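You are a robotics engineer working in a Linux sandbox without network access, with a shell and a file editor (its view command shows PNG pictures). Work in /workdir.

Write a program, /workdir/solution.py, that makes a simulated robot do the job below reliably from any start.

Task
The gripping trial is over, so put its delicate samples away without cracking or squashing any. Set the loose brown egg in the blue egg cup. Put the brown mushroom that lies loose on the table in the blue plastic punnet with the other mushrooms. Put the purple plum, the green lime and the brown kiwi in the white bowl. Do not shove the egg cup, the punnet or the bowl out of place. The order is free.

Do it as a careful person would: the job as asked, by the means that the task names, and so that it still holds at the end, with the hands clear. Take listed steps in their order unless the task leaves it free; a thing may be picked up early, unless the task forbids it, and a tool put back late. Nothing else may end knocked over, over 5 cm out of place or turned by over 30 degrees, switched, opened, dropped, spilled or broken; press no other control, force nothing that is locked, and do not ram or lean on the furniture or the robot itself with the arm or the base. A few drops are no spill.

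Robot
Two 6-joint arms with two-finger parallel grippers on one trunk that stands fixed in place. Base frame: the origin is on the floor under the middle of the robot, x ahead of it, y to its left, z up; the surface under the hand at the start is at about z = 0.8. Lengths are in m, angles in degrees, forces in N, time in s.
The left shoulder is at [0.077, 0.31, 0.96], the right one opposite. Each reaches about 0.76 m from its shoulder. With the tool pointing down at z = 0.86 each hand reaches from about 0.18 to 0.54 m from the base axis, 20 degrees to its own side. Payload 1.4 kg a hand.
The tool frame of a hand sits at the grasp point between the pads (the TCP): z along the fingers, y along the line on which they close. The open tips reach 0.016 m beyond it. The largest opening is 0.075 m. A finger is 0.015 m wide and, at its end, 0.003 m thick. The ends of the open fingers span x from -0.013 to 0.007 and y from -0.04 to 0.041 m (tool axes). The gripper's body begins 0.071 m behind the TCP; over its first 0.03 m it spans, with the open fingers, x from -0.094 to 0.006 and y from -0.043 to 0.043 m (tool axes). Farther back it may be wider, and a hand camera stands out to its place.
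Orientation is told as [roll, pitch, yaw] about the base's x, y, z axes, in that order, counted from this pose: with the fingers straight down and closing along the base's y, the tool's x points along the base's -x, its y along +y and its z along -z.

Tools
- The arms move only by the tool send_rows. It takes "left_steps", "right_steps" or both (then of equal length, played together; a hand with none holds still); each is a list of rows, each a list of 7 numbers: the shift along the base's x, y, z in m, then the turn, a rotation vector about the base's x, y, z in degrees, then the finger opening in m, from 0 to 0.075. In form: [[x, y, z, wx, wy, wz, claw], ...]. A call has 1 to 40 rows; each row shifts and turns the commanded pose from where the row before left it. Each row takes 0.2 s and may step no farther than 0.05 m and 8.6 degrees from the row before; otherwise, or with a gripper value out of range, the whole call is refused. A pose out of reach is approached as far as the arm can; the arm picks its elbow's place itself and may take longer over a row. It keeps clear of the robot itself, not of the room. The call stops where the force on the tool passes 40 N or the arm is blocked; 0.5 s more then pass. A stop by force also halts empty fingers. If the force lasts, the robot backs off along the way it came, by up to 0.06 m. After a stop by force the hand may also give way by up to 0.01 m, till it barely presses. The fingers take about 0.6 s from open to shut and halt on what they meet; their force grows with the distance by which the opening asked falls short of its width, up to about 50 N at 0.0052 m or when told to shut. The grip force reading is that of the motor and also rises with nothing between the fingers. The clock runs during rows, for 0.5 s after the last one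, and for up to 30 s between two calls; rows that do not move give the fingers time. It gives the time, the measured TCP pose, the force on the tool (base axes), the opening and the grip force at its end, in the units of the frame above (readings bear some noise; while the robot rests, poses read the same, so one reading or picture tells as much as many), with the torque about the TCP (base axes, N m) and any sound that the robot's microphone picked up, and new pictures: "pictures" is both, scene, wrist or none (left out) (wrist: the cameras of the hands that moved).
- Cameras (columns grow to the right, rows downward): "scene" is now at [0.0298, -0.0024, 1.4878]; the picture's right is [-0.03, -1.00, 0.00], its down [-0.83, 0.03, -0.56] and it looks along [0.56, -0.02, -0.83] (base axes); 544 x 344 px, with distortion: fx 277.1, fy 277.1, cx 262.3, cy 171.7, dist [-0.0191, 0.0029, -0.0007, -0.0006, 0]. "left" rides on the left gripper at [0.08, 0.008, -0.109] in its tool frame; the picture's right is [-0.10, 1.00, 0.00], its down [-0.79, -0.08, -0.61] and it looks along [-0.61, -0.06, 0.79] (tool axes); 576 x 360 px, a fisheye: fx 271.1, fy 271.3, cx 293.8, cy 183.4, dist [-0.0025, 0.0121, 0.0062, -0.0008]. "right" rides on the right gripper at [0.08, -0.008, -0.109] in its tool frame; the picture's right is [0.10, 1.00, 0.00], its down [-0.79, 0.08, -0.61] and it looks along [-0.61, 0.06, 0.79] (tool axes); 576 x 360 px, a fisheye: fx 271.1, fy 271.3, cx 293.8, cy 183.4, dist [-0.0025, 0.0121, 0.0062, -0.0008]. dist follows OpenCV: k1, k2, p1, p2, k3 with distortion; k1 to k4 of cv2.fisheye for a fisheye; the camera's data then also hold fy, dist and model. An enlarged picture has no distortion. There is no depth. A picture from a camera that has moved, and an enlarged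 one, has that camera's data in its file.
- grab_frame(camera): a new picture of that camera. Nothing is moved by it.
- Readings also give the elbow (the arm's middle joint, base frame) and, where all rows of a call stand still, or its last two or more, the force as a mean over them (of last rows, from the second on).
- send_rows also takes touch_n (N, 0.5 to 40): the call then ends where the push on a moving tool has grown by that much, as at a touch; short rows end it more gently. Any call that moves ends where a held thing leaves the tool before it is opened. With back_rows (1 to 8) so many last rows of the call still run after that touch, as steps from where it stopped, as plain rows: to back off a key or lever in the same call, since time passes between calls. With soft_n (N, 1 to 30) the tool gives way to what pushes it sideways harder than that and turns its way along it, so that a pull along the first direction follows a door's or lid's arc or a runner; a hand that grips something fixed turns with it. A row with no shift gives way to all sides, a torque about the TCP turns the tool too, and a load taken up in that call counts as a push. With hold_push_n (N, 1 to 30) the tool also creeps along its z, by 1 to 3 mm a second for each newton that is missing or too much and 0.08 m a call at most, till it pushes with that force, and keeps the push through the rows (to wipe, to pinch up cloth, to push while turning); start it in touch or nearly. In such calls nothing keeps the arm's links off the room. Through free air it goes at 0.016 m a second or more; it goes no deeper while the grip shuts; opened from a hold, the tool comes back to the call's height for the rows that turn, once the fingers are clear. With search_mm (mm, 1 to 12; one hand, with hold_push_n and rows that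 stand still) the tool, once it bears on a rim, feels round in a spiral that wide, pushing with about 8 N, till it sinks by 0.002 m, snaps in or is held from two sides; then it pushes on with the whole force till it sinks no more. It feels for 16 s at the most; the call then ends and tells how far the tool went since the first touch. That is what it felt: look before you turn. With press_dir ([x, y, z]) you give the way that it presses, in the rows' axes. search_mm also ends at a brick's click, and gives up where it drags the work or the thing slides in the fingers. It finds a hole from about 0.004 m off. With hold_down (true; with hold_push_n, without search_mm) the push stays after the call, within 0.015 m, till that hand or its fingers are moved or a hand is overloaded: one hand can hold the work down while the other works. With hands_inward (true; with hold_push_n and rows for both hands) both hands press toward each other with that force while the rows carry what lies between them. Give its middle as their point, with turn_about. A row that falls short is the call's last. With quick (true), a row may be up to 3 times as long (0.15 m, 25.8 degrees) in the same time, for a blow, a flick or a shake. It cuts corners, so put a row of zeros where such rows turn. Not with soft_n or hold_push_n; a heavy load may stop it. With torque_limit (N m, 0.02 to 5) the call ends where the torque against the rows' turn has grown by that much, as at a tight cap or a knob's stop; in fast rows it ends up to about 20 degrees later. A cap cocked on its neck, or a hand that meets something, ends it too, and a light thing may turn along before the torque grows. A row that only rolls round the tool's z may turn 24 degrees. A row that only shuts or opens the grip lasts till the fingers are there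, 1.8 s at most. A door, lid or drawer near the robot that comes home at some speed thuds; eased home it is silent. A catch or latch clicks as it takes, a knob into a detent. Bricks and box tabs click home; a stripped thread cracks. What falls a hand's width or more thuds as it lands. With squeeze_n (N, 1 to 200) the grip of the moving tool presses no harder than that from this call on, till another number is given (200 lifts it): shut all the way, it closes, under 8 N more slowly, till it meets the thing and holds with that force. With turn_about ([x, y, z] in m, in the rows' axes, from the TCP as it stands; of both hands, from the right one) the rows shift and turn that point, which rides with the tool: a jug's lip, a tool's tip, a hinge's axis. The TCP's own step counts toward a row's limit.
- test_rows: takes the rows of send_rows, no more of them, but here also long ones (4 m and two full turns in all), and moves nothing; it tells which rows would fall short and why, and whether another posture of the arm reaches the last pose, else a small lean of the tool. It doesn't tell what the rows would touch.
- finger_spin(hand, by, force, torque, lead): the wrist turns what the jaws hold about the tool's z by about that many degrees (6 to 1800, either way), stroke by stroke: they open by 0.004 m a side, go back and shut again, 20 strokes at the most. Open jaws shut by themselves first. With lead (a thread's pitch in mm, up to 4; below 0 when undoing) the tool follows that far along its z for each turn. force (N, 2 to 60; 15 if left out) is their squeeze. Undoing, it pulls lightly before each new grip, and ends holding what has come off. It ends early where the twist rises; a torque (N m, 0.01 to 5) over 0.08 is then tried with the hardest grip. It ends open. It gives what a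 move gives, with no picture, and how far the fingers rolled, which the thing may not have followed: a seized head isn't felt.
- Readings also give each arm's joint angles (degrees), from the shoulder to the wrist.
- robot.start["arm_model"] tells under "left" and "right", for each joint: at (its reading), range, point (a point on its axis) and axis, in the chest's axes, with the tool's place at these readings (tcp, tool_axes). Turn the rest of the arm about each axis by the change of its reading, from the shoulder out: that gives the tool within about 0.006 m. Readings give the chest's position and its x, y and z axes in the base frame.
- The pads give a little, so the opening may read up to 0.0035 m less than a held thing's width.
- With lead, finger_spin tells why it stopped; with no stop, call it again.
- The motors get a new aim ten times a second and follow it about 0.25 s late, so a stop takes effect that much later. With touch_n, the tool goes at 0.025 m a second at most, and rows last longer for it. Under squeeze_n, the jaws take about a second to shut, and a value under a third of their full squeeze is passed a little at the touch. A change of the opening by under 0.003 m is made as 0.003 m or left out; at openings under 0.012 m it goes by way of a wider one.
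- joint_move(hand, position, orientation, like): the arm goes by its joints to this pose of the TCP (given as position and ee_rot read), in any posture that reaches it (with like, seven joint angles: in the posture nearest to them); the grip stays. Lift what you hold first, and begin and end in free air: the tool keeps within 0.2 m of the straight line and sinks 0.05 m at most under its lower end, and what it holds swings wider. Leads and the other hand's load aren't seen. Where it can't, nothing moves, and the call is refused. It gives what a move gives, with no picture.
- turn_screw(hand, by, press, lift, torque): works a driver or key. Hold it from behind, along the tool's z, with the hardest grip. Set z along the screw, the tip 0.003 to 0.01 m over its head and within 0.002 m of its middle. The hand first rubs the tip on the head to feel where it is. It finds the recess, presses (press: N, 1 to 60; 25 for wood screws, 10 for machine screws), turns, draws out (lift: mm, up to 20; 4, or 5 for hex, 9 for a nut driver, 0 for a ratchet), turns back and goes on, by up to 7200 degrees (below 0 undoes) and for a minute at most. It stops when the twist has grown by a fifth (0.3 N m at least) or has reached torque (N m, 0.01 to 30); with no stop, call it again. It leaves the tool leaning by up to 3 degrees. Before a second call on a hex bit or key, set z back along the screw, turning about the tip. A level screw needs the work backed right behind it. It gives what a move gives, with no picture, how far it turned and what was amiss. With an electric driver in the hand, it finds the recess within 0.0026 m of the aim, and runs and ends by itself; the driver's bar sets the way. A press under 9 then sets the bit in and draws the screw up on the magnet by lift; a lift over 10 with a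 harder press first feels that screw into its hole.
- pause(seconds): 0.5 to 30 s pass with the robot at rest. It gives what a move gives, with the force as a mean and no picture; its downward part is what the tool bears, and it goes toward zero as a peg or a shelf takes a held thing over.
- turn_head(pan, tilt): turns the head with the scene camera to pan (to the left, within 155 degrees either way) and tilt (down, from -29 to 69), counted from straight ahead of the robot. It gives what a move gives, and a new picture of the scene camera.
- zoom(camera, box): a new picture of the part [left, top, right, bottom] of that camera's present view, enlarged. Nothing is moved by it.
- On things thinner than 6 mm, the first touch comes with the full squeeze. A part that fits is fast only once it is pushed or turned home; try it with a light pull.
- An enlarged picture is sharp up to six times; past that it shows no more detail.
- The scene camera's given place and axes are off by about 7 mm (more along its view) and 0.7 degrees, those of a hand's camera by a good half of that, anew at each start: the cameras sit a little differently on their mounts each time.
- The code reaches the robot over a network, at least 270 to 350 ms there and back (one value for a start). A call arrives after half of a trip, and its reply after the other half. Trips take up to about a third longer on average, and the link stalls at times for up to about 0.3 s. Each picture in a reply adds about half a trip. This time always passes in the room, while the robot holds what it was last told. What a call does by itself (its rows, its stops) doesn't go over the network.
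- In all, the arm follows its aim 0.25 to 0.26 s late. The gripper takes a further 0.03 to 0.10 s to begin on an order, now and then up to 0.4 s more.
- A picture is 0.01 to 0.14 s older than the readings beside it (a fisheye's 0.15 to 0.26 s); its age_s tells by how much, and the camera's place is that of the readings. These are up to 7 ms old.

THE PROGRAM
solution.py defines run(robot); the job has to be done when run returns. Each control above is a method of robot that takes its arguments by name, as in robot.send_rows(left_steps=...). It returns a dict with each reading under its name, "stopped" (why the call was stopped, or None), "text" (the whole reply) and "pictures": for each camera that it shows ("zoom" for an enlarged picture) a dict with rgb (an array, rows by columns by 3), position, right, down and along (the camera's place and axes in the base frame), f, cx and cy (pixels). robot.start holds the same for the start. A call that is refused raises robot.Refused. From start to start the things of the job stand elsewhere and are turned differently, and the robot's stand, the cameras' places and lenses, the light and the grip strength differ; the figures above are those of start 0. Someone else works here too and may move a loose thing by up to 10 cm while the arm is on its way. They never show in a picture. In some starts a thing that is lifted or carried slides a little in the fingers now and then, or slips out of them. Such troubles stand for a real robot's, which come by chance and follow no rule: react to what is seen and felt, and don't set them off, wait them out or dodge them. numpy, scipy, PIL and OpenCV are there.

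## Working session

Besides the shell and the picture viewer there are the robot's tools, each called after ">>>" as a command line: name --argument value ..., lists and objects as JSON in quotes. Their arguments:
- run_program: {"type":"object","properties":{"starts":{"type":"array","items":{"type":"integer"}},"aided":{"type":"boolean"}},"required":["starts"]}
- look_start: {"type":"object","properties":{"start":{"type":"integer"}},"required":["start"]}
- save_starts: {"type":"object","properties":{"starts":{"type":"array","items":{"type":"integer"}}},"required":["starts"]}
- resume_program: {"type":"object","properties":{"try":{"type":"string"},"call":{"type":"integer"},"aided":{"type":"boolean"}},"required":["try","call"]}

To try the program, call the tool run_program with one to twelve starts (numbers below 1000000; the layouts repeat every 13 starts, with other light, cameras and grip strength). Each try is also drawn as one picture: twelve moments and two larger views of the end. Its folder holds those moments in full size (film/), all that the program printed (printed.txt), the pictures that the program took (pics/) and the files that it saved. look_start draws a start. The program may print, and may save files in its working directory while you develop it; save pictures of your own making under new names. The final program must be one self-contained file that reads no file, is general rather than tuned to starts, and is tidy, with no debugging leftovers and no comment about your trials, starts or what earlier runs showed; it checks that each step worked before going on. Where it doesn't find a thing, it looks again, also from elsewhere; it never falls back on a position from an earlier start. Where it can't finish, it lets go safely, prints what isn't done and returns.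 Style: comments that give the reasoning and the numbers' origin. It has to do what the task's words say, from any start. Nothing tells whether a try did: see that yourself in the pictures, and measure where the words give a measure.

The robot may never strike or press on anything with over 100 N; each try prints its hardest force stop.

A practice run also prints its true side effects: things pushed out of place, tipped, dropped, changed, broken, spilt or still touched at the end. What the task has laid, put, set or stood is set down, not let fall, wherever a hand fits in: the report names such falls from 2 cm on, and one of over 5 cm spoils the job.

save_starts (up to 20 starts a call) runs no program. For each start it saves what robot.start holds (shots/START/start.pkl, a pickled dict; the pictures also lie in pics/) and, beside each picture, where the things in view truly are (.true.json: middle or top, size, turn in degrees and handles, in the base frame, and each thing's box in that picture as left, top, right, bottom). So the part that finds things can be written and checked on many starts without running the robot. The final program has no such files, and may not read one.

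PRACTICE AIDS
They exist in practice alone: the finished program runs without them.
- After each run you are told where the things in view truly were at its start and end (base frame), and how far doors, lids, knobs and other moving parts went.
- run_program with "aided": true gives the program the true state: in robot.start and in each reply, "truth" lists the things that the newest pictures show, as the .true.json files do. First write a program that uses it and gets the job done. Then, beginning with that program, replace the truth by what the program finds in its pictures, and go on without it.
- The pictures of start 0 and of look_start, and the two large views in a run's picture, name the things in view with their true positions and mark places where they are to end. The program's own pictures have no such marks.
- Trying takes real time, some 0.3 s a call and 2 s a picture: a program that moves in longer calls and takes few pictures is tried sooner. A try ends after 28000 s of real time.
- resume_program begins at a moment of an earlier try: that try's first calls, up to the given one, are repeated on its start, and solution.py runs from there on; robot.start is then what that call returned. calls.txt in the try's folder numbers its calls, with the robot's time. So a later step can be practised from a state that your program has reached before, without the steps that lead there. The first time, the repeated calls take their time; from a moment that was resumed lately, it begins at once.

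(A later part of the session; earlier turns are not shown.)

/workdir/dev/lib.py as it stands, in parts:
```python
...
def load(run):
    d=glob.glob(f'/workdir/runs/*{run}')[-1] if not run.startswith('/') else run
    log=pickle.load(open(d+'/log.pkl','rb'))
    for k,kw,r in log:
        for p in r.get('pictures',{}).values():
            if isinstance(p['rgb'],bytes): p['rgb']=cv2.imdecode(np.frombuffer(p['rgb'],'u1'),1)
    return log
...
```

```bash
cd /workdir/dev; cat fl2.py; echo; cat rp.py; echo; cat n.sh; ls
```

```text
import glob,re,pickle,sys,numpy as np
out=[]
for d in sorted(glob.glob('/workdir/runs/*')):
    if not sys.argv[1]<=d.split('/')[-1][:3]: continue
    try: log=pickle.load(open(d+'/log.pkl','rb'));txt=open(d+'/notes.txt').read()
    except: continue
    m=re.findall(r'#(\d+) t=\d+ ARRIVED egg cup.*\n *release \[(.*?)\] h(-?\d+)/d(-?\d+) err\[(.*?)\] true \[(.*?)\] (\d+)',txt)
    if m:
        n,p,h,dip,e,t,tilt=m[-1];z=[t for t in log[int(n)+3][2].get('truth') or [] if t['name']=='egg']
        if z: out.append(f"{d.split('start')[-1]}:d{dip}/t{tilt} z{float(t.split()[2])-800:.0f}>{z[0]['centre'][2]*1000-800:.0f}/t{z[0]['tilt']}")
print(*out,sep=' | ')

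from lib import *
import sol
def mk(t): return t and Thing(t[0],t[1],t[2],tuple(Outline(*o) for o in t[3]))
class Replay:
    def __init__(s,log,n): s.log,s.n,s.start=log,n,log[0][2]
    def __getattr__(s,k):
        def call(**kw):
            if k=='turn_head' and s.n is None: return next(x[2] for x in s.log if x[0]=='turn_head')
            while s.log[s.n][0]!=k: s.n+=1
            s.n+=1;return s.log[s.n-1][2]
        return call
def restore(run,n,log=None):
    log=log or load(run);S=pickle.load(open(glob.glob(f'/workdir/runs/*{run}')[-1]+'/states.pkl','rb'));s=S[n]
    R=Replay(log,None);job=Job(R);R.n=n
    job.things={t[0]:mk(t) for t in s['things']};job.contents={k:[mk(t) for t in v] for k,v in s['contents'].items()};job.handled=s['handled'];job.last_seen=s['last_seen']
    for a in job.arms: vars(a).update(s['arms'][a.side]);a.held=mk(a.held)
    return job,(job.arms[s['side']=='right'] if s['side'] else None),s,log
def lie(t): a=t.axes[:,0];return f'{np.degrees(np.arctan2(a[1],a[0])):.0f}/{-np.degrees(np.arcsin(a[2])):.0f}'

#!/bin/bash
# usage: n.sh RUN [grep pattern]
grep -v "  fit " /workdir/runs/*$1/notes.txt | sed 's/  */ /g; s/ cpu[0-9.]*//; s/\[ /[/g; s/ \]/]/g' | grep -E "${2:-.}" | cut -c1-${3:-210}
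R.txt
build.py
bw.py
bw2.py
cal.py
cal1.py
cal2.py
calls.py
chain.py
chain2.py
col.py
cupch.py
dr.py
dr2.py
ds.py
ed.py
eg.py
el.py
eo.py
eo2.py
eo3.py
eo4.py
eshape.py
ev.py
fill.py
fl.py
fl2.py
fr.py
fr2.py
fr3.py
fr4.py
fr5.py
fr6.py
grip.py
kin.py
lib.py
ls.py
m1.png
m2.png
mk.py
mont.py
mountfit.py
mv.py
n.sh
oor.py
op.py
ov.pkl
ov.py
ov2.py
ov3.py
p1.py
p2.py
plan.py
plan0.py
pnp.py
relook.py
replay.py
rows.py
rp.py
rw.py
shapes.py
sl.py
sl2.py
sol.py
st.py
t.py
t2.py
t3.py
tail.py
third.py
tint.py
tint2.py
tipped.py
v1.py
v2.py
v3.py
v4.py
v5.py
v6.py
v7.py
vac.py
wd.py
wd2.py
wd2.txt
wd3.pkl
wd3.py
wd4.py
```

```bash
cd /workdir; cat src/b_see.py
```

```text
# ---------------------------------------------------------------------------------------------------
# Seeing
# ---------------------------------------------------------------------------------------------------

# Colours are told as logarithms (brightness, red/green, green/blue) less those of the table's wood.
# That takes out the light and the camera's cast, and leaves a shadow with nearly the wood's own hue.
WOOD = np.array([4.5, 0.20, 0.28])   # under neutral light
# By how much the wood's hue may differ: from that, between two cameras, and between one camera's pictures.
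ANY_LIGHT, ANY_CAMERA, SAME_CAMERA = 0.3, 0.15, 0.04
TINT = {EGG: (-0.28, 0.16, 0.04), MUSHROOM: (-0.90, 0.18, 0.10), KIWI: (-0.90, 0.13, 0.35),
        LIME: (-0.70, -0.27, 0.78), PLUM: (-1.00, 0.37, -0.30), FILLING: (-0.70, 0.18, 0.10)}
TINT_SPREAD = {EGG: (0.22, 0.05, 0.05), MUSHROOM: (0.22, 0.05, 0.06), KIWI: (0.35, 0.05, 0.09),
               LIME: (0.45, 0.12, 0.30), PLUM: (0.40, 0.13, 0.13), FILLING: (0.5, 0.1, 0.15)}
CLIPPED = 240   # from this level on, red no longer keeps step with the other channels
BOWL_VIEW = TABLE + 0.135   # to a camera below this height the bowl merges with the white wall behind it


@dataclass
class Outline:
    """Rays from a camera that graze a thing, and how far the edge may be off (radians)."""
    origin: np.ndarray
    rays: np.ndarray
    blur: float
    traced: bool = False   # along the picture's edges, not along the end of a colour

    def moved(self, shift, twist, pivot):
        """The same sighting, if the camera was shifted by that much and turned about the pivot."""
        return replace(self, origin=pivot + shift + twist @ (self.origin - pivot), rays=self.rays @ twist.T)


@dataclass
class Lump:
    """A round part of a mask: the pixel at its middle and the radius of its largest circle in pixels."""
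    mask: np.ndarray
    middle: np.ndarray
    radius: float


def disc(radius):
    size = 2 * max(1, round(radius)) + 1
    return cv2.getStructuringElement(cv2.MORPH_ELLIPSE, (size, size))


def gap_to(mask):
    """Each pixel's distance from the mask."""
    return cv2.distanceTransform((~mask).astype(np.uint8), cv2.DIST_L2, 5)


def filled(mask, radius):
    """The mask without cracks and holes (highlights, the white inside of the cup)."""
    return ndimage.binary_fill_holes(cv2.morphologyEx(mask.astype(np.uint8), cv2.MORPH_CLOSE, disc(radius)))


def cleaned(mask, radius):
    """The same, and without specks."""
    return filled(cv2.morphologyEx(mask.astype(np.uint8), cv2.MORPH_OPEN, disc(1)), radius)


def main_parts(mask, share):
    """The connected parts of a mask that have at least this share of the largest one's area."""
    labels, _ = ndimage.label(mask)
    sizes = np.bincount(labels[mask], minlength=1)
    return mask & (sizes >= share * sizes.max())[labels]


class Picture:
    """A picture with its camera's geometry and its colours relative to the wood.

    A hand camera's place is taken from where the arm is believed to be, not from its raw readings.
    """

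    def __init__(self, data, wood, arm=None, doubt=SAME_CAMERA):
        self.arm = arm
        self.size = data["rgb"].shape[:2]
        self.f, self.centre = data["f"], np.array([data["cx"], data["cy"]])
        self.fisheye = data.get("model") == "fisheye"
        dist = list(data.get("dist", [0, 0]))
        # Radial distortion as a polynomial; the tangential part stays under half a pixel.
        self.bend = (dist[:4] if self.fisheye else dist[:2])[::-1] + [1.0]
        self.origin = np.array(data["position"])
        self.axes = np.array([data["right"], data["down"], data["along"]])
        self.held = None
        if arm:
            self.origin = arm.position + arm.twist @ (self.origin - arm.read_position) + arm.axes @ arm.mount
            self.axes = self.axes @ arm.twist.T
            self.held = arm.held and arm.held.out_of(arm.position, arm.axes)
        # Blurring tames the grain; adding 6 keeps the grain of black parts from looking like colour.
        self.blur = 0.6 + self.f / 1500
        self.rgb = cv2.GaussianBlur(data["rgb"].astype(np.float32), (0, 0), self.blur)
        logs = np.log(self.rgb + 6)
        colour = np.dstack([logs.mean(2), logs[..., 0] - logs[..., 1], logs[..., 1] - logs[..., 2]])
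        self.hand = np.zeros(self.size, bool) if arm is None else self.hand_mask()
        self.wood = self.wood_colour(colour, wood, doubt)
        self.light, self.red, self.yellow = np.moveaxis(colour - self.wood, 2, 0)

    def pixels(self, points):
        c = (np.asarray(points) - self.origin) @ self.axes.T
        off = np.hypot(c[..., 0], c[..., 1]) + 1e-9
        r = np.arctan2(off, c[..., 2]) if self.fisheye else off / np.maximum(c[..., 2], 0.2 * off)
        r = r * np.polyval(self.bend, np.minimum(r, 1.5) ** 2)
        return self.centre + self.f * c[..., :2] * (r / off)[..., None]

    def rays(self, pixels):
        p = (np.asarray(pixels, float) - self.centre) / self.f
        r = bent = length(p)[..., None] + 1e-9
        for _ in range(5):
            r = bent / np.polyval(self.bend, r ** 2)
        theta = r if self.fisheye else np.arctan(r)
        return np.concatenate([p / bent * np.sin(theta), np.cos(theta)], -1) @ self.axes

    def on_level(self, pixels, height):
        """Where the pixels' rays meet a level plane (far away for rays that do not descend)."""
        rays = self.rays(pixels)
        return self.origin + rays * (height - self.origin[2]) / np.minimum(rays[..., 2:], -0.02)

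    def scale(self, point):
        """Pixels per metre at a point."""
        way = np.asarray(point) - self.origin
        return self.f / (length(way) if self.fisheye else max(way @ self.axes[2], 0.03))

    def shows(self, points):
        """Which of the points lie in the frame and are not hidden by the hand."""
        u, v = self.pixels(points).round().astype(int).T
        inside = (u >= 0) & (u < self.size[1]) & (v >= 0) & (v < self.size[0])
        return inside & ~self.hand[v * inside, u * inside]

    def wood_colour(self, colour, wood, doubt):
        """The commonest colour, within `doubt` of a guess, among the lit pixels that look at the table.

        A hue that is new is taken only from the strip between the floor and the mat, on which the job lies.
        A camera keeps its cast while its exposure changes, so later it is only touched up, on plenty of pixels.
        """
        near, far, least = (0.42, 0.62, 0.002) if doubt > SAME_CAMERA else (0.3, 0.8, 0.04)
        v, u = np.mgrid[0:self.size[0]:4, 0:self.size[1]:4]
        x, y, _ = np.moveaxis(self.on_level(np.stack([u, v], -1), TABLE), 2, 0)
        usable = (self.rgb[v, u, 0] < CLIPPED) & ~self.hand[v, u]
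        sample = colour[v, u][usable & (x > near) & (x < far) & (np.abs(y) < 0.6)]
        for window in (ANY_LIGHT, ANY_CAMERA, 0.08, SAME_CAMERA):
            alike = sample[(np.abs(sample[:, 1:] - wood[1:]) < window).all(1)]
            if window <= doubt and len(alike) > least * u.size:
                wood = np.median(alike[alike[:, 0] >= np.percentile(alike[:, 0], 30)], 0)
        return wood

    def cover(self, points):
        """Mask of the convex body with these surface points."""
        corners = cv2.convexHull(np.clip(self.pixels(points), -3000, 3000).round().astype(np.int32))
        return cv2.fillConvexPoly(np.zeros(self.size, np.uint8), corners, 1).astype(bool)

    def hand_mask(self):
        arm = self.arm
        parts = [np.vstack(finger_edges(arm.opening, side, 0.005, FINGER[i:i + 2]))
                 for side in (1, -1) for i in range(len(FINGER) - 1)]
        parts.append(np.array([(x, y, -0.058) for x in (FINGER_FRONT, -0.098) for y in np.linspace(-0.07, 0.07, 9)]))
        return np.any([self.cover(arm.position + part @ arm.axes.T) for part in parts], 0)

    def blue(self, strength=0.8):
        # Blue plastic lies near (-0.75, -0.75); the bluest wall or floor stays above a sum of -0.75.
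        return (self.red + self.yellow < -strength) & (self.yellow < -strength / 2) & ~self.hand

    def white(self):
        # The bowl lies near (-0.15, -0.17) and is bright; shadows that come near that hue are dark.
        return (self.red < -0.06) & (self.yellow < -0.06) & (self.light > -0.45) & ~self.blue() & ~self.hand

    def produce(self):
        # Egg, mushroom, kiwi and plum are redder than wood by 0.13 or more: the edge is at half that.
        # The lime is greener than the yellow mat behind the things, and less bright.
        green = (self.yellow - 2 * self.red - 0.5 * np.maximum(self.light, 0) > 0.55) & (self.yellow > 0.05)
        brown = self.red + 0.12 * np.abs(self.yellow) * (self.red > 0.02) > 0.08
        mask = brown | green
        if self.held:   # its side towards the palm is black
            near = gap_to(self.cover(self.held.points(SPARSE))) < 0.015 * self.scale(self.held.position)
            mask |= near & (self.light < -1.6) & ~self.blue()
        return mask & ~self.hand

    def glaring(self):
        """Where red is clipped, egg and wood look alike."""
        return (self.rgb[..., 0] > CLIPPED) & (self.red + self.yellow > -0.2)

    def bare(self):
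        """Wood, lit or in shadow."""
        return (np.abs(self.red + 0.02) < 0.09) & (np.abs(self.yellow + 0.02) < 0.14) & (self.light > -1.2)

    def vacancy(self, thing):
        """The share of a thing, less a margin of 8 mm, in whose place the wood or the yellow mat shows."""
        points = thing.points(COLOURED)
        points = points - 0.008 * unit(points - points.mean(0))
        u, v = self.pixels(points[self.shows(points)]).round().astype(int).T
        # Shadows do not count: the shaded inside of a white vessel has much the same colour.
        ground = (self.yellow > -0.1) & (self.light > -0.5) & ~self.produce() & ~self.white()
        if thing.name in (EGG, CUP):
            ground &= ~self.glaring()
        return ground[v, u].sum() / len(points)

    def lumps(self, mask, least):
        """Split a mask into round lumps of at least this radius in pixels, also where they touch.

        Each lump grows from the deepest point that is left.
        """
        mask = cleaned(mask, self.f / 300)
        labels, _ = ndimage.label(mask)
        left = gap_to(~np.pad(mask, 1))[1:-1, 1:-1].copy()
        v, u = np.indices(self.size, np.float32)
        seeds = []
        while len(seeds) < 24 and left.max() >= least:
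            row, column = np.unravel_index(left.argmax(), self.size)
            radius, own = float(left[row, column]), labels == labels[row, column]
            gap = np.hypot(u - column, v - row) - radius
            left[own & (gap < 0.2 * radius + 0.6 * left)] = 0
            seeds.append((np.where(own & (gap < 0.8 * radius), gap, np.inf), np.array([column, row]), radius))
        nearest = np.min([gap for gap, _, _ in seeds] + [np.full(self.size, 1e9)], 0)
        return [Lump(gap == nearest, middle, radius) for gap, middle, radius in seeds]

    def tint_misfit(self, mask, name):
        """How unlike the named thing's colour a lump is, in squared standard deviations."""
        if self.held and name == self.held.name:
            return 0.0
        tint = np.array([np.median(channel[mask]) for channel in (self.light, self.red, self.yellow)])
        return float((((tint - TINT[name]) / TINT_SPREAD[name]) ** 2).sum())

    def unhidden(self, pixels, hidden):
        """Which pixels are clear of the frame, the hand and the hidden part, by what their outlines may be off."""
        gap = gap_to(np.pad((self.hand | hidden)[1:-1, 1:-1], 1, constant_values=True))
        return ndimage.map_coordinates(gap, np.moveaxis(pixels, -1, 0)[::-1], order=0) > 2 + self.f / 110

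    def outline(self, mask, hidden=False):
        """The mask's true edge: not where the hand, the frame or something hidden cuts it, nor its dents."""
        if mask.sum() < 20:
            return None
        contours, _ = cv2.findContours(mask.astype(np.uint8), cv2.RETR_EXTERNAL, cv2.CHAIN_APPROX_NONE)
        edge = np.vstack(contours)[:, 0]
        # The edge runs half a pixel outside the middles of the mask's last pixels.
        rays = self.rays(edge + 0.5 * unit(edge - edge.mean(0) + 1e-6))
        convex = graze(rays, rays)[0] > -2.0 / self.f
        kept = convex & self.unhidden(edge, hidden)
        count = round(80 * kept.mean())
        if count < 12:
            return None
        return Outline(self.origin, rays[kept][np.linspace(0, kept.sum() - 1, count).astype(int)], self.blur / self.f)

    def trace(self, thing, reach, hidden):
        """The smooth path of most contrast within `reach` metres of a thing's silhouette (dynamic programming)."""
        corners = cv2.convexHull(self.pixels(thing.points(SILHOUETTE)).astype(np.float32))[:, 0]
        corners = np.vstack([corners, corners[:1]])
        way = np.concatenate([[0], np.cumsum(length(np.diff(corners, axis=0)))])
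        ring = np.column_stack([np.interp(np.arange(80) * way[-1] / 80, way, part) for part in corners.T])
        outward = unit((np.roll(ring, -1, 0) - np.roll(ring, 1, 0))[:, ::-1] * [1, -1])
        reach = max(reach * self.scale(thing.position), 3)
        offsets = np.arange(-reach, reach, self.blur / 2)
        pixels = (ring[:, None] + offsets[:, None] * outward[:, None]).astype(np.float32)
        visible = self.unhidden(pixels, hidden)
        # Scaled so that a sharp edge gives its height in grey levels; grain gives about 5.
        slopes = np.gradient(cv2.remap(self.rgb, pixels, None, cv2.INTER_LINEAR), axis=1)
        contrast = 6 * visible * length(slopes)
        if thing.name in (CUP, PUNNET):   # the blue has to end there, not begin as round the cup's white inside
            contrast *= slopes[..., 0] > slopes[..., 2]
        bends = ((offsets[:, None] - offsets) / (0.35 * way[-1] / 80)) ** 2
        total, choices = np.zeros(len(offsets)), []
        for gain in np.tile(np.log1p(contrast / 8), (3, 1)):   # of three laps, the middle one has no loose ends
            choices.append((total - bends).argmax(1))
            total = (total - bends).max(1) + gain
        path = [total.argmax()]
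        for choice in choices[:0:-1]:
            path.append(choice[path[-1]])
        picks = np.arange(80), np.array(path[::-1][80:160])
        kept = contrast[picks] > 12
        if kept.sum() < max(20, 0.5 * visible[picks].sum()):
            return None
        return Outline(self.origin, self.rays(pixels[picks][kept]), self.blur / self.f, traced=True)


def assign(costs, limit):
    """The cheapest pairing of rows with columns, as {row: column}; no pair may cost more than the limit."""
    costs = np.array(costs, float)
    if not costs.size:
        return {}
    pairs = zip(*linear_sum_assignment(np.minimum(costs, limit)))
    return {row: column for row, column in pairs if costs[row, column] < limit}


def recognise(picture, things, gate):
    """Outlines of those things that show within `gate` metres of where they are expected, by name."""
    things = things + [picture.held] if picture.held else things
    shares = [picture.shows(thing.points(SPARSE)).mean() for thing in things]
    shown = {thing.name for thing, share in zip(things, shares) if share > 0.2} - {FILLING}
    round_ones = [thing for thing, share in zip(things, shares) if share > 0.2 and thing.name in TINT]
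    # A vessel that shows too little for an outline of its own may still hide a part of its neighbour.
    vessels = {thing.name: thing for thing, share in zip(things, shares) if share > 0 and thing.name in VESSELS}
    distance = {thing.name: length(thing.position - picture.origin) for thing in [*round_ones, *vessels.values()]}
    masks = {}

    if round_ones:
        radii = [picture.scale(thing.position) * np.median(RADII[thing.name]) for thing in round_ones]
        lumps = picture.lumps(picture.produce(), max(3, 0.45 * min(radii)))
        # Besides its colour and place, a lump's size tells; a half hidden one may look much smaller.
        costs = [[picture.tint_misfit(lump.mask, thing.name) / 4
                  + 9 * (length(lump.middle - picture.pixels(thing.position)) / picture.scale(thing.position)
                         / gate) ** 2
                  + (np.log(lump.radius / radius) / (0.15 if lump.radius > radius else 0.3)) ** 2
                  for lump in lumps] for thing, radius in zip(round_ones, radii)]
        masks = {round_ones[i].name: lumps[j].mask for i, j in assign(costs, 16).items()}

    # Cup and punnet share one colour: each blue pixel goes to the one that is expected nearer to it.
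    gaps = {name: gap_to(picture.cover(thing.points(SPARSE))) / picture.scale(thing.position)
            for name, thing in vessels.items()}
    blue = cleaned(picture.blue(), picture.f / 300)
    for name, gap in gaps.items():
        if name != BOWL:
            nearest = np.min([gaps[other] for other in gaps if other != BOWL], 0)
            # From above only the cup's thin rim is blue, and blur pales it; but then no wall or floor is behind it.
            from_above = name == CUP and unit(picture.origin - vessels[CUP].position)[2] > 0.9
            colour = cleaned(picture.blue(0.55), picture.f / 300) if from_above else blue
            masks[name] = main_parts(colour & (gap == nearest) & (gap < gate), 0.15)
        elif picture.origin[2] > BOWL_VIEW:
            masks[name] = main_parts(cleaned(picture.white(), picture.f / 300) & (gap < gate), 0.15)

    outlines = {}
    for name, mask in masks.items():
        if name in (CUP, PUNNET):
            hidden = blue & ~mask
        else:
            hidden = np.any([masks[other] for other in masks if distance[other] < distance[name]]
                            + [np.zeros_like(mask)], 0)
        if name in gaps:
            hidden = hidden | (gaps[name] >= gate)
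        if name in shown and (outline := picture.outline(mask, hidden)):
            outlines[name] = outline
    return outlines


def graze(rays, body):
    """How far each ray passes outside the silhouette of a convex body (points told from the rays' origin).

    Also gives the silhouette's outward normal and the point on the ray there.
    """
    middle = unit(body.mean(0))
    across = unit(np.cross(middle, np.eye(3)[np.abs(middle).argmin()]))
    flat = body @ np.stack([across, np.cross(middle, across)], 1) / np.maximum(body @ middle, 1e-3)[:, None]
    first = body[cv2.convexHull(flat.astype(np.float32), returnPoints=False)[:, 0]]
    second = np.roll(first, -1, 0)
    normals = unit(np.cross(second, first) + 1e-15)
    side = (rays @ normals.T).argmax(1)
    first, second, normals = first[side], second[side], normals[side]
    before, after = length(np.cross(rays, first)), length(np.cross(rays, second))
    depth = (length(first) * after + length(second) * before + 1e-12) / (before + after + 1e-12)
    return depth * (rays * normals).sum(1), normals, depth[:, None] * rays


def edge_miss(thing, outline, swell):
    """The same for a thing's outline.  A colour that ends on a vessel's wall is no miss, and has no normal."""
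    origin, rays = outline.origin, outline.rays
    miss, normal, place = graze(rays, thing.points(SILHOUETTE if outline.traced else COLOURED) - origin)
    outside = miss > swell
    if thing.name in WALLED and not outline.traced:
        miss[outside], normal[outside], place[outside] = graze(rays[outside], thing.points(WALLED) - origin)
    telling = ~outside | (miss > swell)
    return (miss - swell) * telling, normal * telling[:, None], origin + place


@dataclass
class Fit:
    things: list
    misses: list          # for each thing, the median miss of its newest outline (m)
    shift: np.ndarray     # how the camera had to be moved
    twist: np.ndarray     # and turned about the pivot
    cost: float


def fit(things, spreads, pivot=np.zeros(3), camera_spread=np.zeros(6)):
    """Move and turn things, and the camera, until their shapes fill their outlines (robust Gauss-Newton).

    A spread says how far a guess may be off along and about the base's axes (m, radians).  The newest
    outlines are all from the one camera.  Older ones may be offset, so they only tell how a thing is turned.
    """
    # Each row of unknowns is a shift, a turn and a swell: a colour may end a millimetre outside or inside an
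    # edge, while a traced edge is as true as the shape.
    rows = [[*camera_spread, 0.0]] + [[*spread, 0.0] for spread in spreads]
    links = []
    for i, thing in enumerate(things, 1):
        for age, outline in enumerate(thing.outlines):
            noise = 0.0003 + 0.7 * outline.blur * length(thing.position - outline.origin)
            links.append((i, len(rows) if age else 0, len(rows), outline, noise))
            swell = ROUGHNESS.get(thing.name, 0.0002) if outline.traced else 0.001
            rows.append([0.015 * bool(age)] * 3 + [0.0] * 3 + [np.hypot(noise - 0.0003, swell)])
    spread = np.array(rows)
    x = np.zeros_like(spread)   # in units of the spreads

    def posed(i, change):
        thing = things[i - 1]
        return replace(thing, position=thing.position + change[i, :3], axes=turn(change[i, 3:6]) @ thing.axes)

    for coarse in [*np.geomspace(0.012, 0.0005, 14), 0, 0, 0, 0]:
        change = x * spread
        slopes, misses, weights, medians, cost = [], [], [], [], 0.0
        for i, camera, own, outline, noise in links:
            thing, shift = posed(i, change), change[camera, :3]
            miss, normal, place = edge_miss(thing, outline.moved(shift, turn(change[camera, 3:6]), pivot),
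                                            change[own, 6])
            slope = np.zeros((len(miss), *x.shape))
            slope[:, i, :6] = -np.hstack([normal, np.cross(place - thing.position, normal)])
            slope[:, camera, :6] = np.hstack([normal, np.cross(place - pivot - shift, normal)])
            slope[:, own, 6] = -length(normal)
            # Cauchy's loss lets stray parts of an edge go; about five neighbouring rays share one error.
            tolerance = max(coarse, noise)
            stray = 1 + (miss / (1.5 * tolerance)) ** 2
            slopes.append((slope * spread).reshape(len(miss), -1))
            misses.append(miss)
            weights.append(1 / (5 * tolerance ** 2 * stray))
            cost += 1.5 ** 2 / 5 * np.log(stray).sum()
            if camera == 0:
                medians.append(float(np.median(np.abs(miss))))
        # The same loss on the things' places lets one go that has been moved, rather than the camera.
        trust = np.ones_like(x)
        trust[1:len(things) + 1, :2] = 1 / (1 + (x[1:len(things) + 1, :2] ** 2).sum(1, keepdims=True) / 4)
        slope, miss, weight = np.vstack(slopes), np.concatenate(misses), np.concatenate(weights)
        normal_matrix = slope.T @ (weight[:, None] * slope) + np.diag(trust.ravel())
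        x -= np.linalg.solve(normal_matrix, slope.T @ (weight * miss) + (trust * x).ravel()).reshape(x.shape)
    change = x * spread
    return Fit([posed(i + 1, change) for i in range(len(things))], medians, change[0, :3], turn(change[0, 3:6]),
               cost + (trust * x ** 2).sum())


def sharpened(picture, thing, outline, others):
    """A thing's outline along the picture's own edges, if they fit its shape; else the one by colour, if any.

    Colour ends a millimetre or two inside a glossy edge, which would put the cup a centimetre too far away,
    and in an overexposed picture the egg has the wood's colour.
    """
    nearer = [other.points(SPARSE) for other in others
              if length(other.position - picture.origin) < length(thing.position - picture.origin)]
    hidden = np.any([picture.cover(points) for points in nearer if picture.shows(points).any()] + [picture.hand], 0)
    spread = np.array([0.01, 0.01, 0.01, 0.05, 0.05, 0.05]) if thing.name in VESSELS else [0.01] * 3 + [0.2] * 3
    best, most = outline, 0
    for traced in (outline, picture.trace(thing, 0.012, hidden)):
        posed = thing
        for _ in range(2):
            if traced:
                posed = fit([replace(posed, outlines=(traced,))], [spread]).things[0]
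                traced = picture.trace(posed, 0.003, hidden)
        if traced:
            miss = graze(traced.rays, posed.points(SILHOUETTE) - picture.origin)[0]
            agreeing = (np.abs(miss - np.median(miss)) < 0.001).sum()
            if agreeing > max(most, 0.7 * len(miss)):
                best, most = traced, agreeing
    return best


def resting_spread(name, across):
    """Spread of a thing that rests on the table: it can slide, and swing round unless it is round."""
    swing = {CUP: 0.0, BOWL: 0.0, MUSHROOM: 0.0, PUNNET: 0.08}.get(name, 0.4)
    tip = 0.0 if name in VESSELS else 0.1
    return np.array([across, across, 0.0003 if name in VESSELS else 0.001, tip, tip, swing])


def best_lie(thing, across):
    """Fit a thing from each way that it can lie on the table, and return the best Fit."""
    level = [(heading, 0, 0.0) for heading in range(0, 180, 45)]
    lies = {KIWI: level, LIME: level, PUNNET: [(heading, 0, 0.0) for heading in range(0, 180, 15)],
            # An egg lies with its thin end dipping by about 10 degrees, unless it leans on something.
            EGG: [(heading, dip, doubt) for heading in range(0, 360, 45)
                  for dip, doubt in ((10, 0.0), (45, 6.0), (-40, 6.0))],
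            PLUM: [(0, 90, 0.0)] + [(heading, 0, 3.0) for heading in range(0, 180, 45)],
            # A mushroom that has tipped over rests on the edges of its cap and its stem.
            MUSHROOM: [(0, 0, 0.0)] + [(heading, 52, 6.0) for heading in range(0, 360, 45)]}
    fits = []
    for heading, dip, doubt in lies.get(thing.name, [(0, 0, 0.0)]):
        axes = Rotation.from_euler("ZY", [heading, dip], degrees=True).as_matrix()
        height = TABLE - (SPARSE[thing.name] @ axes[2]).min()
        spread = resting_spread(thing.name, across)
        if doubt:
            spread[2:] = 0.002, 0.3, 0.3, 0.4
        result = fit([replace(thing, position=np.array([*thing.position[:2], height]), axes=axes)], [spread])
        fits.append(replace(result, cost=result.cost + doubt))
    return min(fits, key=lambda result: result.cost)


def camera_mount(picture, arm):
    """How far a hand camera sits from its given place (tool axes), found from the fingers' outlines.

    The score is the contrast across the expected outline: the fingers are darker than their background.
    """
    def contrast(shifts):
        total = -0.01 * ((shifts / 0.004) ** 2).sum(1)   # the mounts vary by about 4 mm
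        for side in (1, -1):
            _, outer, inner, _ = finger_edges(arm.opening, side, 0.003, FINGER[:4])
            rim = np.vstack([outer[::-1], resample([(FINGER_FRONT, *inner[0, 1:]), inner[0]], 0.003)[:-1], inner])
            pixels = picture.pixels(arm.position + (rim - shifts[:, None]) @ arm.axes.T)
            outward = unit(np.gradient(pixels, axis=1)[..., ::-1] * [-side, side])
            outside, inside = (ndimage.map_coordinates(picture.light, (pixels + way * outward).T[::-1], order=1)
                               for way in (1.5, -1.5))
            total = total + np.tanh((outside - inside) / 0.6).mean(0) / 2
        return total

    best = np.zeros(3)
    for step, reach in ((0.0015, 8), (0.0005, 3), (0.0002, 2)):
        shifts = best + step * (np.indices([2 * reach + 1] * 3).reshape(3, -1).T - reach)
        best = shifts[contrast(shifts).argmax()]
    return best
```

```bash
cd /workdir/dev; cat > t.py <<'E'
from lib import *
import sys
for run in sys.argv[1:]:
    log=load(run);last=None
    for i,(k,kw,r) in enumerate(log):
        z=[t for t in (r.get('truth') or []) if t['name']=='egg']
        if z:
            t=z[0];s=(np.round(np.array(t['centre'])*1000).astype(int).tolist(),{a:b for a,b in t.items() if a not in('name','centre','box')})
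            if s!=last: print(run,i,k,s)
            last=s
E
python t.py 029_start141 029_start180 029_start154| cut -c1-220; cat lib.py
```

```text
029_start141 0 start ([613, 182, 825], {'size': [0.043, 0.043, 0.057], 'yaw': -68.0, 'tilt': 51, 'foot_top_z': [0.786, 0.865]})
029_start141 139 send_rows ([614, 182, 825], {'size': [0.043, 0.043, 0.057], 'yaw': -68.0, 'tilt': 52, 'foot_top_z': [0.786, 0.864]})
029_start141 140 send_rows ([592, 184, 921], {'size': [0.043, 0.043, 0.057], 'yaw': -68.0, 'tilt': 52, 'foot_top_z': [0.882, 0.961]})
029_start141 141 send_rows ([542, 239, 923], {'size': [0.043, 0.043, 0.057], 'yaw': 149.0, 'tilt': 65, 'foot_top_z': [0.889, 0.956]})
029_start141 142 send_rows ([598, 254, 933], {'size': [0.043, 0.043, 0.057], 'yaw': 69.0, 'tilt': 28, 'foot_top_z': [0.897, 0.969]})
029_start141 145 send_rows ([590, 277, 899], {'size': [0.043, 0.043, 0.057], 'yaw': 69.0, 'tilt': 30, 'foot_top_z': [0.863, 0.935]})
029_start141 148 send_rows ([591, 275, 905], {'size': [0.043, 0.043, 0.057], 'yaw': 74.0, 'tilt': 35, 'foot_top_z': [0.866, 0.943]})
029_start141 151 send_rows ([601, 292, 873], {'size': [0.043, 0.043, 0.057], 'yaw': 74.0, 'tilt': 37, 'foot_top_z': [0.835, 0.912]})
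029_start141 152 send_rows ([600, 292, 878], {'size': [0.043, 0.043, 0.057], 'yaw': 74.0, 'tilt': 37, 'foot_top_z': [0.84, 0.916]})
029_start141 153 send_rows ([601, 293, 873], {'size': [0.043, 0.043, 0.057], 'yaw': 74.0, 'tilt': 37, 'foot_top_z': [0.835, 0.911]})
029_start141 154 send_rows ([600, 293, 882], {'size': [0.043, 0.043, 0.057], 'yaw': 74.0, 'tilt': 37, 'foot_top_z': [0.844, 0.92]})
029_start141 155 grab_frame ([600, 293, 882], {'size': [0.043, 0.043, 0.057], 'yaw': 74.0, 'tilt': 37, 'foot_top_z': [0.844, 0.921]})
029_start141 156 send_rows ([602, 293, 872], {'size': [0.043, 0.043, 0.057], 'yaw': 73.0, 'tilt': 40, 'foot_top_z': [0.834, 0.911]})
029_start180 0 start ([613, 182, 825], {'size': [0.043, 0.043, 0.057], 'yaw': -68.0, 'tilt': 51, 'foot_top_z': [0.786, 0.865]})
029_start180 126 send_rows ([614, 182, 825], {'size': [0.043, 0.043, 0.057], 'yaw': -69.0, 'tilt': 52, 'foot_top_z': [0.786, 0.864]})
029_start180 153 send_rows ([613, 182, 826], {'size': [0.043, 0.043, 0.057], 'yaw': -69.0, 'tilt': 53, 'foot_top_z': [0.787, 0.865]})
029_start180 154 send_rows ([587, 183, 924], {'size': [0.043, 0.043, 0.057], 'yaw': -69.0, 'tilt': 53, 'foot_top_z': [0.885, 0.964]})
029_start180 155 send_rows ([550, 240, 925], {'size': [0.043, 0.043, 0.057], 'yaw': 145.0, 'tilt': 68, 'foot_top_z': [0.892, 0.957]})
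029_start180 156 send_rows ([598, 262, 940], {'size': [0.043, 0.043, 0.057], 'yaw': 73.0, 'tilt': 30, 'foot_top_z': [0.904, 0.975]})
029_start180 159 send_rows ([598, 273, 899], {'size': [0.043, 0.043, 0.057], 'yaw': 71.0, 'tilt': 40, 'foot_top_z': [0.863, 0.935]})
029_start180 162 send_rows ([597, 274, 905], {'size': [0.043, 0.043, 0.057], 'yaw': 67.0, 'tilt': 45, 'foot_top_z': [0.867, 0.943]})
029_start180 165 send_rows ([603, 293, 872], {'size': [0.043, 0.043, 0.057], 'yaw': 68.0, 'tilt': 45, 'foot_top_z': [0.833, 0.91]})
029_start180 166 send_rows ([599, 294, 874], {'size': [0.043, 0.043, 0.057], 'yaw': 68.0, 'tilt': 45, 'foot_top_z': [0.836, 0.912]})
029_start180 167 grab_frame ([599, 294, 875], {'size': [0.043, 0.043, 0.057], 'yaw': 68.0, 'tilt': 45, 'foot_top_z': [0.836, 0.913]})
029_start180 168 send_rows ([602, 292, 872], {'size': [0.043, 0.043, 0.057], 'yaw': 74.0, 'tilt': 44, 'foot_top_z': [0.832, 0.912]})
029_start154 0 start ([613, 182, 825], {'size': [0.043, 0.043, 0.057], 'yaw': -68.0, 'tilt': 51, 'foot_top_z': [0.786, 0.865]})
029_start154 145 send_rows ([618, 182, 827], {'size': [0.043, 0.043, 0.057], 'yaw': -71.0, 'tilt': 52, 'foot_top_z': [0.788, 0.865]})
029_start154 146 send_rows ([587, 185, 916], {'size': [0.043, 0.043, 0.057], 'yaw': -71.0, 'tilt': 52, 'foot_top_z': [0.878, 0.954]})
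029_start154 147 send_rows ([537, 241, 922], {'size': [0.043, 0.043, 0.057], 'yaw': 142.0, 'tilt': 66, 'foot_top_z': [0.887, 0.957]})
029_start154 148 send_rows ([602, 254, 930], {'size': [0.043, 0.043, 0.057], 'yaw': 70.0, 'tilt': 26, 'foot_top_z': [0.893, 0.967]})
029_start154 151 send_rows ([605, 296, 904], {'size': [0.043, 0.043, 0.057], 'yaw': 72.0, 'tilt': 16, 'foot_top_z': [0.87, 0.939]})
029_start154 154 send_rows ([600, 296, 880], {'size': [0.043, 0.043, 0.057], 'yaw': 73.0, 'tilt': 15, 'foot_top_z': [0.846, 0.915]})
029_start154 155 grab_frame ([600, 296, 880], {'size': [0.043, 0.043, 0.057], 'yaw': 73.0, 'tilt': 15, 'foot_top_z': [0.845, 0.915]})
029_start154 156 send_rows ([600, 291, 870], {'size': [0.043, 0.043, 0.057], 'yaw': 74.0, 'tilt': 14, 'foot_top_z': [0.835, 0.904]})
import glob,pickle,json,sys,time
src=''.join(open(f).read() for f in sorted(glob.glob('/workdir/src/[a-y]_*.py')))
open('/workdir/dev/sol.py','w').write(src)
sys.path.insert(0,'/workdir/dev')
from sol import *
np.set_printoptions(precision=1,suppress=True,linewidth=170)
def tool_of(r,h): return np.array(r[h+'_position']),Rotation.from_euler('xyz',r[h+'_ee_rot'],degrees=True).as_matrix()@DOWN,r[h+'_opening']
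def draw(im,pic,pts,col,hull=True):
    px=pic.pixels(pts)
    if hull: cv2.polylines(im,[cv2.convexHull((px*8).round().astype('i4'))],True,col,1,cv2.LINE_AA,3)
    else:
        for p in px: cv2.circle(im,tuple(int(v) for v in p.round()),1,col,-1)
def sheet(ims,cols,w,path='/workdir/dev/m1.png'):
    ims=[cv2.resize(i,(w,int(w*i.shape[0]/i.shape[1])),interpolation=cv2.INTER_AREA) for i in ims]
    rows=[]
    for i in range(0,len(ims),cols):
        r=ims[i:i+cols];h=max(a.shape[0] for a in r)
        r=[np.pad(a,((0,h-a.shape[0]),(0,0),(0,0))) for a in r]+[np.zeros((h,w,3),'u1')]*(cols-len(r));rows.append(np.hstack(r))
    cv2.imwrite(path,np.vstack(rows))
def load(run):
    d=glob.glob(f'/workdir/runs/*{run}')[-1] if not run.startswith('/') else run
    log=pickle.load(open(d+'/log.pkl','rb'))
    for k,kw,r in log:
        for p in r.get('pictures',{}).values():
            if isinstance(p['rgb'],bytes): p['rgb']=cv2.imdecode(np.frombuffer(p['rgb'],'u1'),1)
    return log
def pics(log,ns,cols=3,w=480):
    ims=[]
    for n in ns:
        for p in log[n][2].get('pictures',{}).values():
            im=p['rgb'][...,::-1].copy();cv2.putText(im,str(n),(5,20),0,.7,(0,255,0),2);ims.append(im)
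    sheet(ims,cols,w)
NM={"egg":EGG,"egg cup":CUP,"brown mushroom":MUSHROOM,"mushroom punnet":PUNNET,"plum":PLUM,"cereal bowl":BOWL,"lime":LIME,"kiwi":KIWI}
def true_things(th):
    W={}
    for t in th:
        if t['name'] in NM:
            n=NM[t['name']];p=np.array(t['centre'])
            if n in VESSELS: p[2]=TABLE
            if n==MUSHROOM and t.get('tilt',0)<25: p[2]+=0.0048
            W[n]=Thing(n,p)
    return W
class FakeRobot:
    def __init__(s,log): s.start=log[0][2]
def views(run):
    """yield (n, camera, Picture, arm, truth things, wide picture)"""
    log=load(run);arms={h:Arm(FakeRobot(log),h) for h in('left','right')};W={};wide=None
    for n,(k,kw,r) in enumerate(log):
        if 'left_position' in r:
            for a in arms.values(): a.read(r)
        W={**W,**true_things(r.get('truth') or [])}
        if n and r.get('pictures'):
            cam=kw.get('camera','scene');arm=arms.get(cam);d=list(r['pictures'].values())[0]
            yield n,cam,k=='zoom',d,arm,W
def head(d): return Picture(d,WOOD,doubt=ANY_LIGHT)
```

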